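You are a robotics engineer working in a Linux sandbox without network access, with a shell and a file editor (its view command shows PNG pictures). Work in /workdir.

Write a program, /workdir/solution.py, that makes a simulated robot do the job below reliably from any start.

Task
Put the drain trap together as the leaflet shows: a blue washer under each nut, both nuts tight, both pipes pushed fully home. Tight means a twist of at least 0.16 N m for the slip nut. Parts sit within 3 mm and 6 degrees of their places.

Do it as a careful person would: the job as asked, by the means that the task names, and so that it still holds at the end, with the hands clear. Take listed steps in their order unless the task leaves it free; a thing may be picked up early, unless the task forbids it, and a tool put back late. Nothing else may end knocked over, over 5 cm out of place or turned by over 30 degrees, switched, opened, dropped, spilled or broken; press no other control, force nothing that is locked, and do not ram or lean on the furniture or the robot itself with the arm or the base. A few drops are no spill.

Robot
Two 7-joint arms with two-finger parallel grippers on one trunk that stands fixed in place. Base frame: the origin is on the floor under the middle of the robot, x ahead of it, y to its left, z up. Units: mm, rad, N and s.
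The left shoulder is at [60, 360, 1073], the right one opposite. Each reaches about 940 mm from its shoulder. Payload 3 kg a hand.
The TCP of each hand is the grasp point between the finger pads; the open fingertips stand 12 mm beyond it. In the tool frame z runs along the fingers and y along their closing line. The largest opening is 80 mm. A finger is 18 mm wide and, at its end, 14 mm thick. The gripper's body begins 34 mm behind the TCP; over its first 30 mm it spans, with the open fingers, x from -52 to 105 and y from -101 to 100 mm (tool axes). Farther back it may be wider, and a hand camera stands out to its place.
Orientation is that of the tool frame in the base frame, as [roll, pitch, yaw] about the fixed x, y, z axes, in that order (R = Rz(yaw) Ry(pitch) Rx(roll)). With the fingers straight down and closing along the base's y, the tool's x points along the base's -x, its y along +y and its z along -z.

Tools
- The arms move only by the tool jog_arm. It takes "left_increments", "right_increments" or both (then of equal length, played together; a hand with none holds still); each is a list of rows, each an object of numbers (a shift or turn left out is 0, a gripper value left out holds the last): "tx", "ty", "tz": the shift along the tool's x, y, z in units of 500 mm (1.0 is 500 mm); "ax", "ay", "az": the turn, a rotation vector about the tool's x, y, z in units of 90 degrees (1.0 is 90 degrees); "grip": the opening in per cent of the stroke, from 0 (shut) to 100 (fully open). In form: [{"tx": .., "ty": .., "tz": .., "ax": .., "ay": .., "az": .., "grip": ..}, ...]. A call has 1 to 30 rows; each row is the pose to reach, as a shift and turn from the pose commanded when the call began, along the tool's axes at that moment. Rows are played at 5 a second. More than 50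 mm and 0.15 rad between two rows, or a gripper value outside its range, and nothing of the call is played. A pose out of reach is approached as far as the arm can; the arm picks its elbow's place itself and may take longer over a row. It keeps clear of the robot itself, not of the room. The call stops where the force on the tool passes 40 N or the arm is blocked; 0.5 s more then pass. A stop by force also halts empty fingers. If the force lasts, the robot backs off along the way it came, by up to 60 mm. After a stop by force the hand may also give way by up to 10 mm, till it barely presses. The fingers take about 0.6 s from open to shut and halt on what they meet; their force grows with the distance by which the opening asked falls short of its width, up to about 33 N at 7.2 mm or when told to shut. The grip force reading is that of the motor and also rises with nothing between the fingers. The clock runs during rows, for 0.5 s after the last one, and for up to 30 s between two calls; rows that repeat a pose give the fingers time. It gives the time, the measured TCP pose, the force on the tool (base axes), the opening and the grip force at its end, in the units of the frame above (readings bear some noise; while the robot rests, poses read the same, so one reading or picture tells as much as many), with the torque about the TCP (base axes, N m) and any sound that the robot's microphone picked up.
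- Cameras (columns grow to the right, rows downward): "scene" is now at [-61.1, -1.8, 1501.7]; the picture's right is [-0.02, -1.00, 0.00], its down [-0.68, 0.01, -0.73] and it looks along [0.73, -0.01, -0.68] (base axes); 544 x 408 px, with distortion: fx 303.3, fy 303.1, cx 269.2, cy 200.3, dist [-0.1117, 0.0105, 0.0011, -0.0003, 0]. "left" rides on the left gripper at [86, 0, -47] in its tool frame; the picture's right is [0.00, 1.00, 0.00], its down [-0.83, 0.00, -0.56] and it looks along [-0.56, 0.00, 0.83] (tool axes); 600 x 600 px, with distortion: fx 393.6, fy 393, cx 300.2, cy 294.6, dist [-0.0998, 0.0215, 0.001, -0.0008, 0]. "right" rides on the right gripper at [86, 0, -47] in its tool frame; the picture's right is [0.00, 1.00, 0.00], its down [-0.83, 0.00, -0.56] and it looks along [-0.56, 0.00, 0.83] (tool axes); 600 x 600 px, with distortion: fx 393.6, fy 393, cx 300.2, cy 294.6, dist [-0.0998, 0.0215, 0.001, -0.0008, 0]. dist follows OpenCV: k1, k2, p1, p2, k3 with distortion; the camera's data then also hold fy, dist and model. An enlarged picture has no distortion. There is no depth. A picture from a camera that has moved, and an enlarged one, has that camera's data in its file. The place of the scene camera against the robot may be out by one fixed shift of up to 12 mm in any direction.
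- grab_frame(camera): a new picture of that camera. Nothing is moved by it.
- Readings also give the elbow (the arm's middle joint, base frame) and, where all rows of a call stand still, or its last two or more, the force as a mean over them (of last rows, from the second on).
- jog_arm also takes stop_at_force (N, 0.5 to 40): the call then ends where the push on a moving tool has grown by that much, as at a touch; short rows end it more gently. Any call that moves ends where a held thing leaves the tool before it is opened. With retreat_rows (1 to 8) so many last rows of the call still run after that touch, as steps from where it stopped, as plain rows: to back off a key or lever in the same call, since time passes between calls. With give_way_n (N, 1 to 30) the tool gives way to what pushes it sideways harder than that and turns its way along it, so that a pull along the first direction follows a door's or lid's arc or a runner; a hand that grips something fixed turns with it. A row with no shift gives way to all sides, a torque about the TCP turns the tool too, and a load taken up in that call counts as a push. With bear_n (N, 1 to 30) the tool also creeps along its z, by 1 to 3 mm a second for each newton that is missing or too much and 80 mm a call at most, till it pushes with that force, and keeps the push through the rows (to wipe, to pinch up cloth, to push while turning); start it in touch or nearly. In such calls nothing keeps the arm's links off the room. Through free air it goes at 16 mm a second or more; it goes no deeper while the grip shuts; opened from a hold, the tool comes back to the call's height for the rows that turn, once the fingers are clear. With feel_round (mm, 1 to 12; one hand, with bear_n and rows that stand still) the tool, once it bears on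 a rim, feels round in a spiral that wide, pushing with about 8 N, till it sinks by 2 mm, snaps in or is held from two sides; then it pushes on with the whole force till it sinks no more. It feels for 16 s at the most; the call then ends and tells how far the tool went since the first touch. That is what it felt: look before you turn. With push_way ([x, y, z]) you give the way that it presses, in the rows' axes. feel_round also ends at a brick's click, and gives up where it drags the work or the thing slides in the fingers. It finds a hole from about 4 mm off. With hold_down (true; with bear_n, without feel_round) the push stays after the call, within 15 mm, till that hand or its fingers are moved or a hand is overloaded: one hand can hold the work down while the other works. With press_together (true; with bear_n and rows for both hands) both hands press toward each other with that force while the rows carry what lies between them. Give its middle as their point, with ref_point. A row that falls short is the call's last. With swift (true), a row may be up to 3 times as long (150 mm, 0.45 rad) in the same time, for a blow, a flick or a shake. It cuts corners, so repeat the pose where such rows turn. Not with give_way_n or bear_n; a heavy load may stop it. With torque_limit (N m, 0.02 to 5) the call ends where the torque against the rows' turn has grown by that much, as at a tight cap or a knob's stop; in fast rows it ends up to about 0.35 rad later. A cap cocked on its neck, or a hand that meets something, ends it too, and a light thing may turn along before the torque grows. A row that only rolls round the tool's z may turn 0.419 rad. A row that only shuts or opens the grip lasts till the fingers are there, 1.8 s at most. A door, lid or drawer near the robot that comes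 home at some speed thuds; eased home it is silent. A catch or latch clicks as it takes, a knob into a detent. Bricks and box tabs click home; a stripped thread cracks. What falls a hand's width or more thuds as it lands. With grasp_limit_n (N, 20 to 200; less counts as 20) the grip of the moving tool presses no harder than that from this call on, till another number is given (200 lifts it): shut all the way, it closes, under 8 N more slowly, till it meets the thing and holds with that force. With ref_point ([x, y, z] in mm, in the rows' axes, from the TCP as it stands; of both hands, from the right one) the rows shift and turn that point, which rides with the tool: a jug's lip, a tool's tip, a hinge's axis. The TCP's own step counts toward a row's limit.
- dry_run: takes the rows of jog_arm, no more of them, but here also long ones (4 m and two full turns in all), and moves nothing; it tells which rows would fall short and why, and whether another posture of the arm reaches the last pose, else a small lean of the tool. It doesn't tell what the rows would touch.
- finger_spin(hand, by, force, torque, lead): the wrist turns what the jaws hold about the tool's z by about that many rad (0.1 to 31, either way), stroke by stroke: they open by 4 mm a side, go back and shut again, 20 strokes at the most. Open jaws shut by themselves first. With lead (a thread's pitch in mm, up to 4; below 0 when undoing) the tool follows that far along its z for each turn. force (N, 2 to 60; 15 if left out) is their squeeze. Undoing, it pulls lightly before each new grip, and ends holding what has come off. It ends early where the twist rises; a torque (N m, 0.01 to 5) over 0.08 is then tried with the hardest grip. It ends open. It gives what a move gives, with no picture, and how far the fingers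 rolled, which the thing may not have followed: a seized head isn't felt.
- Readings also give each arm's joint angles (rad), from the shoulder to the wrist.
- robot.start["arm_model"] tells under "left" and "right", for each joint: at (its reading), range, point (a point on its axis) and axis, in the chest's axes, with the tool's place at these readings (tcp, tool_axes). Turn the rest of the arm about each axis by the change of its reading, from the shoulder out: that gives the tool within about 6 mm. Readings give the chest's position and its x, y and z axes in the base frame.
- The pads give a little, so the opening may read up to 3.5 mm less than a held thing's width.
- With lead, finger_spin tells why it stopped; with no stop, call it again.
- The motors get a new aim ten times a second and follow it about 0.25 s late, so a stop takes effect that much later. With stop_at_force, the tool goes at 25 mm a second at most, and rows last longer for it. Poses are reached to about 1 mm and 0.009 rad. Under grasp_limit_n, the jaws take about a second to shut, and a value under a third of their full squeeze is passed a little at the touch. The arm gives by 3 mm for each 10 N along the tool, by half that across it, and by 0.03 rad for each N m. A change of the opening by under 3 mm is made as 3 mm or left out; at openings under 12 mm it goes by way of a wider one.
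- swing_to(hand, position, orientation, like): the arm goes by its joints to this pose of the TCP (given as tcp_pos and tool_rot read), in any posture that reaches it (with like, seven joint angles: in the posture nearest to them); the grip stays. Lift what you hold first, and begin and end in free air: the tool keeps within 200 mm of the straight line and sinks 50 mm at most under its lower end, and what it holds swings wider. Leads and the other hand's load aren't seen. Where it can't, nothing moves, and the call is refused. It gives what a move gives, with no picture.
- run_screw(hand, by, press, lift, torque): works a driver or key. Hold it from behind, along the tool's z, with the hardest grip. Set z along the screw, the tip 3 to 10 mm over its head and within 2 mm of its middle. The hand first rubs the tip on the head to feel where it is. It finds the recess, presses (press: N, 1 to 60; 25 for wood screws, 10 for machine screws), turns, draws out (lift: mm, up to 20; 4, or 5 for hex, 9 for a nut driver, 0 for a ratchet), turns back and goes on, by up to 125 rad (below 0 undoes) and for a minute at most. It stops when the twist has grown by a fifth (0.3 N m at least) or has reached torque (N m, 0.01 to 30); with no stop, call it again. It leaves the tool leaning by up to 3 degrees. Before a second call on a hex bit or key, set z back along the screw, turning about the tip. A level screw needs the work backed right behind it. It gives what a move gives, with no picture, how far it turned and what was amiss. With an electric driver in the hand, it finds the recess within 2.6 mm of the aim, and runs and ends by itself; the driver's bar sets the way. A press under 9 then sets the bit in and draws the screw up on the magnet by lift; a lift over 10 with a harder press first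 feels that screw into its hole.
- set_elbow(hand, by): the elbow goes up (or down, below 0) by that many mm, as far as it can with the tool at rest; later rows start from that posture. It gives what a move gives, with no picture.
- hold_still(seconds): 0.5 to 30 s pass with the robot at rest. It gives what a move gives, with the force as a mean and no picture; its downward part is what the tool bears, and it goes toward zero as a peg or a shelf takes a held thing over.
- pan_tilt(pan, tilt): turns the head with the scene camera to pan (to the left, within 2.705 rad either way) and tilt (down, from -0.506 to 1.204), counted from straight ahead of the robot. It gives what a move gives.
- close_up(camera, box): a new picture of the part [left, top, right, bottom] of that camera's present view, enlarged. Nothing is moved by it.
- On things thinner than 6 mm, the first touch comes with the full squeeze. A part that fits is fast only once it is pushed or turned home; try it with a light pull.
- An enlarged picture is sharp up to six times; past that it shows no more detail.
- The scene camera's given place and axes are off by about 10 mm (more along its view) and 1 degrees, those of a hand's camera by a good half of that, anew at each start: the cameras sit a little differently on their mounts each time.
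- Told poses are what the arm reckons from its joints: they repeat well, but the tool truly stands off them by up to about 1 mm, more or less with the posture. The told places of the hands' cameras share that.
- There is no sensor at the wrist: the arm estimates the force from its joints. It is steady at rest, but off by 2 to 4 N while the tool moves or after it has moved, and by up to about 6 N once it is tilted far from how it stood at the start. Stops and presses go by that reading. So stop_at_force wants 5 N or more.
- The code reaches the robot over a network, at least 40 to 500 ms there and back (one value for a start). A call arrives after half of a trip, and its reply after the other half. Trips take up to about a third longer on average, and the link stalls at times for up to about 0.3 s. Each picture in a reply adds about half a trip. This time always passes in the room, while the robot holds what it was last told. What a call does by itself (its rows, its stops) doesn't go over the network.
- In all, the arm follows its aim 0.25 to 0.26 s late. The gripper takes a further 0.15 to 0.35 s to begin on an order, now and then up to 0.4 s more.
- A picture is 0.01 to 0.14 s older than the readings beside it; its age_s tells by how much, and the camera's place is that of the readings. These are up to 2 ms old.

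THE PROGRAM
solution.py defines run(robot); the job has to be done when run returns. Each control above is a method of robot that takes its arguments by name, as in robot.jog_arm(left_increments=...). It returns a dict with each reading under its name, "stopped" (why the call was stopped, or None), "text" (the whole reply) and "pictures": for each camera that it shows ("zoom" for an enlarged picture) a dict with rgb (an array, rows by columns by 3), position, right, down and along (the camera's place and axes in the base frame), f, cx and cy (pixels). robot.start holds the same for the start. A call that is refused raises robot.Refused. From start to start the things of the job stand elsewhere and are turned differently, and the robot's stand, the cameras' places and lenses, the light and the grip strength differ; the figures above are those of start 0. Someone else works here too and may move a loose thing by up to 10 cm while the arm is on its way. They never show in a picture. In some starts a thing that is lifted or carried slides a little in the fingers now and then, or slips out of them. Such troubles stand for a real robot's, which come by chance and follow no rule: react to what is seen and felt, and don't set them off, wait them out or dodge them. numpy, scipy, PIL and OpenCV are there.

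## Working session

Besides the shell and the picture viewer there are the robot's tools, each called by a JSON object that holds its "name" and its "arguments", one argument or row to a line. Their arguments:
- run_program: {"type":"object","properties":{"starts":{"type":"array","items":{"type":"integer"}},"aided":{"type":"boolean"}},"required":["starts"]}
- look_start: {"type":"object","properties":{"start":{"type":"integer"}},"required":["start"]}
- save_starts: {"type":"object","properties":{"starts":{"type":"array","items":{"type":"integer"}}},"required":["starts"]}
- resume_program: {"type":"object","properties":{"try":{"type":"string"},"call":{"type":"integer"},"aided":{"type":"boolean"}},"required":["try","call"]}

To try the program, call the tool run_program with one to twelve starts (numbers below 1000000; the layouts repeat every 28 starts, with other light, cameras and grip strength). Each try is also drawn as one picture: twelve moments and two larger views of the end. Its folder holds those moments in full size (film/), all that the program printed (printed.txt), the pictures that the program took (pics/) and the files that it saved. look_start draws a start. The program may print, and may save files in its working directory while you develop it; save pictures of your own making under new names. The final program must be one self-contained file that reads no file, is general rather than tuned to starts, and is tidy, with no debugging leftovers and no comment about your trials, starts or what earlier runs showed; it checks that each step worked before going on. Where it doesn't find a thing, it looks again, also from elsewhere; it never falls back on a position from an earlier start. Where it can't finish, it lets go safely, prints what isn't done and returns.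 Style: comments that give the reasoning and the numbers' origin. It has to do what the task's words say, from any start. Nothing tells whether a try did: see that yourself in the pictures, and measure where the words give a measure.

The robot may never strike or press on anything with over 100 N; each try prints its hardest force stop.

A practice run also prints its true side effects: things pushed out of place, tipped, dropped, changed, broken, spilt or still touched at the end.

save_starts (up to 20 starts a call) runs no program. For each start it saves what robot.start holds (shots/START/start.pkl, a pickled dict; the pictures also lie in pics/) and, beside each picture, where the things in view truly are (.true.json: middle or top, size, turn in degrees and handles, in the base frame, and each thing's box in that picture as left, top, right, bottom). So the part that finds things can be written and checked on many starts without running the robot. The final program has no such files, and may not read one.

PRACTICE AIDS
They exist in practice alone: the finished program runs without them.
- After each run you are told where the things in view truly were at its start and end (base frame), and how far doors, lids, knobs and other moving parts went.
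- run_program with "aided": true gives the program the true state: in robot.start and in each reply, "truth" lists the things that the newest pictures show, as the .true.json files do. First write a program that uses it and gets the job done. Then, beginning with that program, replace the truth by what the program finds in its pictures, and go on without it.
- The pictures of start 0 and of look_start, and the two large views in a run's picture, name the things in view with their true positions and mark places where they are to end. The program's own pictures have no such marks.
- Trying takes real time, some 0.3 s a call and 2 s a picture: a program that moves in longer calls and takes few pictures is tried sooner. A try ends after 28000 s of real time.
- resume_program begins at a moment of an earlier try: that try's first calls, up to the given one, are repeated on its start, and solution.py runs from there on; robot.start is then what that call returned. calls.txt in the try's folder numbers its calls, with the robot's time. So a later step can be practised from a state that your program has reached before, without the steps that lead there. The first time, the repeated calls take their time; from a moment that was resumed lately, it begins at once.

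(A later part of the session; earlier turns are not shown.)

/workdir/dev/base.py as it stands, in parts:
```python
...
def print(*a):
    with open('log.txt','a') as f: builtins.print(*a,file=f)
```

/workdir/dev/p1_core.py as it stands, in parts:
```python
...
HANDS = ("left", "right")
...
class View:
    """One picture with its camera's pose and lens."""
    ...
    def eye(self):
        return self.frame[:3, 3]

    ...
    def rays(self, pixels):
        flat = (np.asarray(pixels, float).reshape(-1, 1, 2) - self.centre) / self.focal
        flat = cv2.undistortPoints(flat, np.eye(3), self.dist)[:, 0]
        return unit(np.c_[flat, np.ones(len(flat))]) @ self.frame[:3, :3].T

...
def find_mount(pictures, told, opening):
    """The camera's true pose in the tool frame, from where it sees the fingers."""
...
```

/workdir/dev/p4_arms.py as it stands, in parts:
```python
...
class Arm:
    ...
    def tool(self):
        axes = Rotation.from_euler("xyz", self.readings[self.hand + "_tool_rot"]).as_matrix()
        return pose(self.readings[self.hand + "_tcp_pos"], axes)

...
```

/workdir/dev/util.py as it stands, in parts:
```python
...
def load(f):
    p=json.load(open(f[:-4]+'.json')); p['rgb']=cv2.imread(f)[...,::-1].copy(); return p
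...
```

View /workdir/start0/pics/000_scene.png

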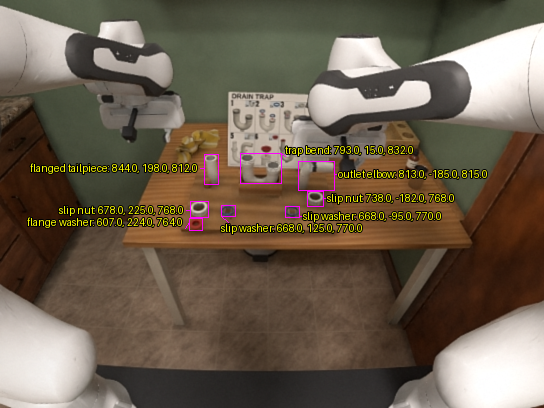

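```bash
cd /workdir; ls shots/1 shots/1/pics; cat shots/1/pics/000_scene.true.json | head -c 3500; echo; cat dev/base.py | head -120; cat runs/006_start4/calls.txt | cut -c1-200 | head -50
```

```text
shots/1:
pics
start.pkl

shots/1/pics:
000_left.json
000_left.png
000_left.true.json
000_right.json
000_right.png
000_right.true.json
000_scene.json
000_scene.png
000_scene.true.json
{"time_s": 0.0, "things": [{"name": "slip washer", "centre": [668.0, 175.0, 770.0], "size": [46.0, 46.0, 8.0], "yaw": -90.0, "tilt": 0, "foot_top_z": [766.0, 774.0], "box": [221, 223, 235, 234]}, {"name": "slip washer", "centre": [668.0, -45.0, 770.0], "size": [46.0, 46.0, 8.0], "yaw": -90.0, "tilt": 0, "foot_top_z": [766.0, 774.0], "box": [284, 225, 297, 236]}, {"name": "flanged tailpiece", "centre": [743.0, 225.0, 812.0], "size": [44.0, 44.0, 108.0], "yaw": 0.0, "tilt": 0, "foot_top_z": [758.0, 866.0], "box": [208, 189, 223, 219]}, {"name": "outlet elbow", "centre": [813.0, -135.0, 815.0], "size": [114.0, 38.0, 116.0], "yaw": -90.0, "tilt": 3, "foot_top_z": [753.0, 876.0], "box": [297, 183, 332, 209]}, {"name": "flange washer", "centre": [888.0, 44.0, 764.0], "size": [44.0, 44.0, 13.0], "yaw": 177.0, "tilt": 0, "foot_top_z": [758.0, 771.0]}, {"name": "slip nut", "centre": [694.0, 107.0, 768.0], "size": [60.0, 60.0, 20.0], "yaw": 93.0, "tilt": 0, "foot_top_z": [758.0, 777.0], "box": [239, 217, 256, 232]}, {"name": "slip nut", "centre": [715.0, -160.0, 768.0], "size": [60.0, 60.0, 20.0], "yaw": 34.0, "tilt": 0, "foot_top_z": [758.0, 777.0], "box": [313, 215, 330, 230]}, {"name": "trap bend", "centre": [793.0, 65.0, 832.0], "size": [141.0, 51.0, 148.0], "yaw": -90.0, "tilt": 0, "foot_top_z": [758.0, 906.0], "box": [241, 173, 280, 201]}, {"name": "trap board", "centre": [743.0, 65.0, 789.0], "size":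 [520.0, 300.0, 98.0], "yaw": -90.0, "tilt": 0, "foot_top_z": [740.0, 838.0], "box": [181, 188, 336, 253]}]}
import numpy as np, cv2, pickle, time
from scipy.spatial.transform import Rotation as Rot

def rotv(v): return Rot.from_rotvec(np.asarray(v,float)).as_matrix()
def Rz(a): return rotv([0,0,a])
def Ry(a): return rotv([0,a,0])
def Rx(a): return rotv([a,0,0])
DOWN=np.diag([-1.,1,-1])
def tool(yaw=0,lean=0,side=0):
    return Rz(np.radians(yaw))@Ry(-np.radians(lean))@Rx(np.radians(side))@DOWN
np.set_printoptions(precision=2,suppress=True,linewidth=200)
class Bot:
    def __init__(s,robot):
        s.r=robot; s.last=dict(robot.start); s.n=0; s.log=[]
    def call(s,name,**k):
        r=getattr(s.r,name)(**k); s.n+=1
        s.last.update(r)
        s.log.append((s.n,name,{a:b for a,b in s.last.items() if a not in('pictures','arm_model')}))
        pickle.dump(s.log,open('log.pkl','wb'))
        return r
    def pose(s,h):
        return np.array(s.last[h+'_tcp_pos']),Rot.from_euler('xyz',s.last[h+'_tool_rot']).as_matrix()
    def rows(s,h,p,R=None,grip=None,step=40,turn=0.13):
        p0,R0=s.pose(h); R=R0 if R is None else R
        d=R0.T@(np.asarray(p,float)-p0); w=Rot.from_matrix(R0.T@R).as_rotvec()
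        n=int(max(1,np.ceil(np.linalg.norm(d)/step),np.ceil(np.linalg.norm(w)/turn)))
        out=[]
        for i in range(1,n+1):
            row=dict(zip(['tx','ty','tz','ax','ay','az'],[float(x) for x in np.r_[d/500,w/(np.pi/2)]*i/n]))
            if grip is not None: row['grip']=grip/0.8
            out.append(row)
        return out
    def move(s,h,p,R=None,grip=None,step=40,turn=0.13,tag='',**k):
        while True:
            rows=s.rows(h,p,R,grip,step,turn)
            r=s.call('jog_arm',**{h+'_increments':rows[:30]},**k)
            if len(rows)<=30 or r['stopped']: break
        s.show(h,tag or 'move',r); return r
    def grip(s,h,g,**k):
        r=s.call('jog_arm',**{h+'_increments':[{'grip':g/0.8}]*3},**k); s.show(h,'grip',r); return r
    def show(s,h,tag,r):
        L=s.last
        extra=[l for l in r['text'].split('\n') if not l.startswith(('time','left_','right_','chest','head','left joints','right joints'))]
        print(s.n,tag,L[h+'_tcp_pos'],L[h+'_tool_rot'],'F',L[h+'_wrist_force'],'T',L[h+'_wrist_torque'],'o',L[h+'_opening'],L[h+'_gripper_force'],(r['stopped'] or '')[:90],[e[:200] for e in extra if not e.startswith('stopped')] or '')
    def swing(s,h,p,R,**k):
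        r=s.call('swing_to',hand=h,position=[float(x) for x in p],orientation=[float(x) for x in Rot.from_matrix(R).as_euler('xyz')],**k); s.show(h,'swing',r); return r
    def grab(s,c): return s.call('grab_frame',camera=c)['pictures'][c]
    def zoom(s,h,P,rad):
        p,R=s.pose(h); q=R.T@(np.asarray(P,float)-p)-[86,0,-47]
        z=q@[-0.562,0,0.827]; u=300+393*q[1]/z; v=295+393*(q@[-0.827,0,-0.562])/z; w=max(50,393*rad/z)
        u=np.clip(u,w,600-w); v=np.clip(v,w,600-w)
        return s.call('close_up',camera=h,box=[int(u-w),int(v-w),int(u+w),int(v+w)])['pictures']['zoom']
    def view(s,h,P,R,dist):
        # put the camera's axis on P
        c=np.array([86,0,-47])+dist*np.array([-0.562,0,0.827])
        return s.move(h,np.asarray(P)-R@c,R)
def truth(b,*names):
    r=b.call('grab_frame',camera='scene')
    for t in r.get('truth',[]):
        if any(n in t['name'] for n in names): print('   TRUE',t['name'],t['centre'],'yaw',t['yaw'],'tilt',t['tilt'],t['foot_top_z'])
def tr(b,*names):
    for t in b.last.get('truth',[]):
        if any(n in t['name'] for n in names): print('   TRUE',t['name'],t['centre'],'yaw',t['yaw'],'tilt',t['tilt'],t['foot_top_z'])
import builtins
def print(*a):
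    with open('log.txt','a') as f: builtins.print(*a,file=f)
1 2.0 s jog_arm
2 4.4 s jog_arm
3 4.5 s grab_frame
4 5.7 s jog_arm
5 7.8 s jog_arm
6 8.6 s jog_arm
7 9.4 s jog_arm
8 9.5 s grab_frame
9 11.3 s jog_arm
10 11.4 s grab_frame
11 13.1 s jog_arm
12 13.2 s grab_frame
13 15.4 s jog_arm
14 16.2 s jog_arm
15 16.3 s grab_frame
16 18.7 s jog_arm
17 18.8 s grab_frame
18 21.2 s jog_arm
19 22.2 s jog_arm
20 22.3 s grab_frame
21 24.2 s jog_arm
22 25.6 s jog_arm
23 25.7 s grab_frame
24 26.6 s jog_arm
25 28.7 s jog_arm
26 30.3 s jog_arm
27 30.4 s grab_frame
28 32.3 s jog_arm
29 33.2 s jog_arm
30 33.3 s grab_frame
31 36.1 s jog_arm
32 36.2 s grab_frame
33 56.0 s finger_spin
34 56.1 s grab_frame
35 85.0 s finger_spin
36 85.1 s grab_frame
37 121.7 s finger_spin
38 121.8 s grab_frame
```

View /workdir/pics/m.png

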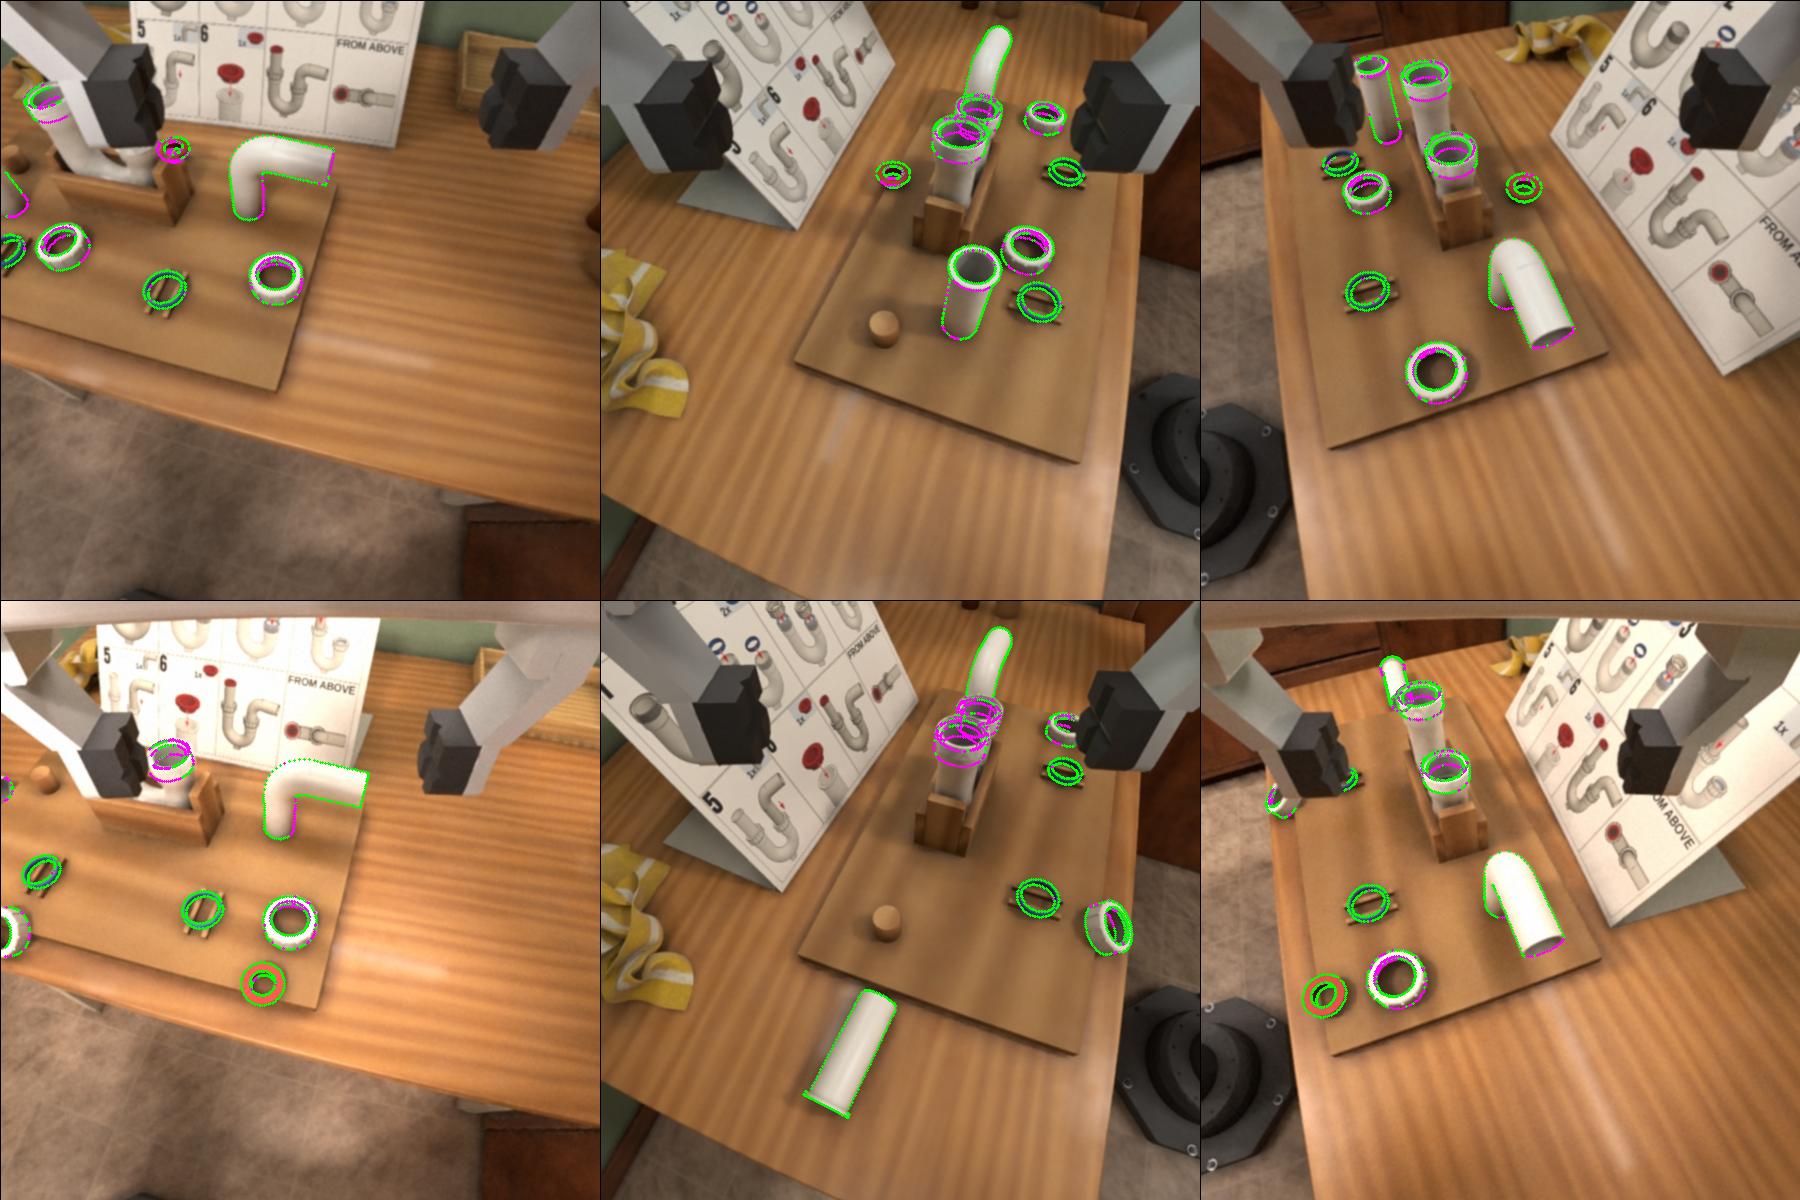

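```bash
cd /workdir/dev; cat > /tmp/a.py <<'E'
for f in('p1_core','p2_parts','p3_find','util'): exec(open(f+'.py').read())
import collections
names=collections.defaultdict(list)
for s in range(28):
    y0=None; L={}
    for c in ('scene','left','right'):
        for t in json.load(open(f'../shots/{s}/pics/000_{c}.true.json'))['things']: L[(t['name'],tuple(t['centre']))]=t
    y0=[t['centre'][1]+200 for t in L.values() if t['name']=='outlet elbow']
    y0=y0[0] if y0 else np.nan
    for t in L.values():
        if t['name'] not in('slip washer','slip nut','flange washer','outlet elbow','trap bend','trap board'): names[t['name']].append((s,t['centre'][0],t['centre'][1]-y0,t['yaw'],t['tilt'],t['size']))
    st=pickle.load(open(f'../shots/{s}/start.pkl','rb'))
    if s<8: print(st['left_tcp_pos'],st['right_tcp_pos'],st['left_tool_rot'],st['chest position'])
for n,v in names.items(): print(n,len(v),v[:3] if 'tail' not in n else [x for x in v if x[4]>5])
print(st['arm_model']['left'])
for f in ('../runs/011_start1','../runs/011_start10'):
    out,T,mounts=pickle.load(open(f+'/survey.pkl','rb')); M={}
    for h,m in zip(HANDS,mounts): M[h],sh=find_mount([o[1] for o in out if o[0]==h],m,79.93)
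    views=[View(p,tool@M[h]) for h,p,tool,o in out[2:]]
    P={'../runs/011_start1':[(2,(195,228),(5,60)),(2,(293,63),None),(3,(525,375),(599,345)),(3,(351,135),(435,0))],'../runs/011_start10':[(2,(182,290),(10,135)),(2,(318,95),None),(3,(412,325),(570,150)),(3,(305,113),None)]}[f]
    for i,a,b in P:
        v=views[i]; r=v.rays([600-np.array(a)])[0]; p=v.eye+r*(740-v.eye[2])/r[2]; q=None
        if b: r=v.rays([600-np.array(b)])[0]; q=v.eye+r*(p[1]-v.eye[1])/r[1]
        print(p,q)
E
python3 /tmp/a.py
```

```text
[607.8, 304.1, 1092.2] [489.5, -158.0, 1089.4] [-3.141, 0.0, 3.141] [-0.0, -0.0, 1072.9]
[473.2, 261.7, 1135.9] [518.2, -159.1, 1054.4] [3.141, 0.0, 3.142] [-0.0, -0.0, 1072.9]
[611.1, 311.4, 1080.4] [536.9, -193.8, 1096.5] [-3.142, 0.002, 3.14] [-0.0, 0.1, 1073.0]
[500.8, 304.4, 1063.5] [612.2, -157.1, 1073.6] [3.14, -0.002, 3.142] [-0.1, 0.2, 1073.1]
[518.5, 422.8, 1091.5] [482.9, -48.2, 1152.8] [3.142, 0.0, 3.14] [-0.0, -0.2, 1073.0]
[580.7, 292.3, 1084.0] [643.1, -226.6, 1105.0] [3.141, 0.0, -3.141] [-0.1, 0.2, 1073.0]
[495.6, 159.4, 1125.2] [478.2, -293.9, 1112.1] [-3.138, -0.002, -3.138] [-0.0, -0.1, 1072.9]
[552.7, 326.3, 1156.9] [408.3, -49.9, 1082.1] [3.142, 0.0, 3.14] [-0.0, -0.2, 1073.0]
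flanged tailpiece 28 [(10, 796.0, 328.0, 169.0, 88, [44.0, 44.0, 108.0]), (16, 741.0, 337.0, 175.0, 88, [44.0, 44.0, 108.0])]
{'at': [0.01257, -0.27838, 0.0843, 2.29057, 0.02601, 1.12836, 0.08221], 'range': [[-2.86234, 2.86234], [-1.72788, 1.72788], [-2.86234, 2.86234], [0.10472, 3.03687], [-2.86234, 2.86234], [-0.57596, 3.12414], [-3.64774, 2.07694]], 'point': [[60.0, 360.0, 0.0], [60.0, 360.0, 0.0], [-26.8, 361.1, 303.8], [52.1, 353.2, 326.4], [433.0, 319.5, 236.6], [433.0, 319.5, 236.6], [520.7, 312.2, 129.6]], 'axis': [[0.0, 0.0, -1.0], [0.0126, 0.9999, 0.0], [0.2747, -0.0035, -0.9615], [0.0935, 0.9954, 0.0231], [-0.9007, 0.0746, 0.428], [0.0825, 0.9966, -0.0003], [-0.0001, 0.0003, 1.0]], 'slides': [False, False, False, False, False, False, False], 'tcp': [520.7, 312.1, 29.6], 'tool_axes': [[-1.0, 0.0003, -0.0001], [0.0003, 1.0, -0.0003], [0.0001, -0.0003, -1.0]]}
[983.84 153.59 740.  ] [1160.71  153.59  938.69]
[1007.44 -270.51  740.  ] None
[1006.52 -259.16  740.  ] [1134.19 -259.16  719.33]
[982.14 163.85 740.  ] [1074.46  163.85  921.81]
[954.8  201.96 740.  ] [1078.42  201.96  932.03]
[ 932.42 -235.59  740.  ] None
[ 929.97 -208.32  740.  ] [ 999.6  -208.32  974.88]
[956.54 218.82 740.  ] None
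```

```bash
cd /workdir; python3 - <<'E'
from PIL import Image
ims=[Image.open(f'shots/{s}/pics/000_scene.png').crop((130,70,470,270)) for s in (1,2,27,21,6,16,10,4,9)]
W=Image.new('RGB',(3*510,3*300))
for i,im in enumerate(ims): W.paste(im.resize((510,300),Image.LANCZOS),(i%3*510,i//3*300))
W.save('pics/m.png')
E
cat runs/010_start4/log.txt | cut -c1-260 | tail -32
```

```text
42 move [703.3, 95.3, 964.8] [-3.14, 0.433, 2.794] F [-0.9, -1.2, -1.0] T [0.05, -0.01, -0.13] o 79.9 0.1  
43 move [646.5, 296.8, 961.1] [3.141, -0.347, 3.138] F [-1.2, -0.3, 1.1] T [-0.04, -0.04, 0.01] o 79.9 0.1  
44 move [646.2, 297.0, 887.8] [3.14, -0.353, -3.14] F [0.2, 0.7, 0.8] T [0.0, 0.04, 0.11] o 79.9 0.0  
ZOOM 46 [631, 297, 768]
47 move [626.4, 297.5, 960.6] [3.14, -0.349, -3.138] F [-0.8, -0.6, -0.1] T [0.09, -0.03, -0.02] o 79.9 0.0  
48 move [584.1, 296.7, 959.8] [-3.138, 0.173, 3.138] F [-0.3, 0.0, -0.9] T [-0.01, -0.06, -0.08] o 79.9 0.1  
49 move [584.9, 296.6, 879.9] [-3.141, 0.176, -3.135] F [-1.3, 0.1, -0.1] T [-0.02, -0.04, -0.01] o 79.9 0.0  
ZOOM 51 [631, 297, 768]
52 move [564.5, 297.0, 959.3] [-3.14, 0.176, -3.133] F [-0.1, 0.2, -1.0] T [-0.08, 0.03, -0.1] o 79.9 0.1  
53 move [596.4, 64.1, 960.2] [3.134, -0.18, 2.785] F [-1.6, -0.1, 0.3] T [-0.11, 0.02, -0.07] o 79.9 0.1  
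54 move [597.1, 63.4, 885.6] [-3.136, -0.173, 2.794] F [-1.9, -1.0, -0.5] T [-0.06, -0.14, 0.01] o 79.9 0.0  
ZOOM 56 [602, 62, 765]
57 move [577.5, 62.8, 959.6] [-3.135, -0.169, 2.794] F [-0.2, 0.4, -0.4] T [-0.2, -0.11, 0.02] o 79.9 0.0  
58 move [540.5, 84.8, 960.2] [3.141, 0.348, 2.8] F [-0.3, -1.7, -1.2] T [0.14, -0.15, -0.02] o 79.9 0.1  
59 move [540.5, 83.8, 867.9] [3.14, 0.345, 2.789] F [-1.6, -0.2, -1.2] T [-0.2, -0.18, -0.04] o 79.9 0.1  
ZOOM 61 [602, 62, 765]
62 move [519.8, 84.8, 959.3] [-3.14, 0.344, 2.792] F [-1.1, -1.0, -2.3] T [-0.01, -0.2, -0.09] o 79.9 0.1  
63 move [684.9, 224.3, 961.3] [3.141, -0.342, 3.135] F [-1.4, -0.3, -0.6] T [-0.01, -0.09, -0.03] o 79.9 0.1  
64 move [683.8, 224.6, 889.9] [3.141, -0.35, -3.14] F [-0.9, -0.6, 0.7] T [-0.05, 0.09, 0.0] o 79.9 0.0  
ZOOM 66 [668, 225, 770]
67 move [663.5, 224.4, 960.0] [-3.14, -0.349, -3.14] F [-0.7, 0.2, -0.1] T [-0.17, -0.08, -0.01] o 79.9 0.0  
68 move [621.3, 225.0, 960.1] [-3.141, 0.173, 3.14] F [0.1, -1.1, -0.8] T [0.22, 0.08, -0.04] o 79.9 0.0  
69 move [621.4, 224.5, 881.9] [3.138, 0.174, 3.14] F [-0.4, -0.4, -0.9] T [-0.03, -0.12, -0.11] o 79.9 0.1  
ZOOM 71 [668, 225, 770]
72 move [601.7, 224.7, 959.5] [3.14, 0.174, 3.14] F [-0.7, -1.3, -1.1] T [0.16, -0.12, 0.05] o 79.9 0.1  
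73 move [639.9, -21.7, 993.1] [3.136, 0.433, 2.8] F [-1.6, -0.7, -1.8] T [-0.04, -0.2, -0.09] o 79.9 0.0  
74 move [638.1, -21.6, 992.2] [-3.136, 0.44, 2.788] F [-1.9, 0.1, -1.0] T [-0.14, -0.2, -0.03] o 79.9 0.0  
ZOOM 76 [813, -85, 830]
77 move [618.2, -20.6, 992.0] [-3.138, 0.44, 2.788] F [-0.6, -1.2, -1.8] T [0.19, -0.2, -0.02] o 79.9 0.1  
78 move [583.8, -84.0, 960.1] [3.137, 0.787, 3.141] F [-0.9, 0.5, -2.4] T [-0.08, -0.32, -0.24] o 79.9 0.1  
79 move [581.6, -86.5, 919.9] [-3.134, 0.787, 3.14] F [-1.3, -1.2, -1.7] T [0.12, -0.26, -0.19] o 79.9 0.0  
ZOOM 81 [813, -85, 830]
```

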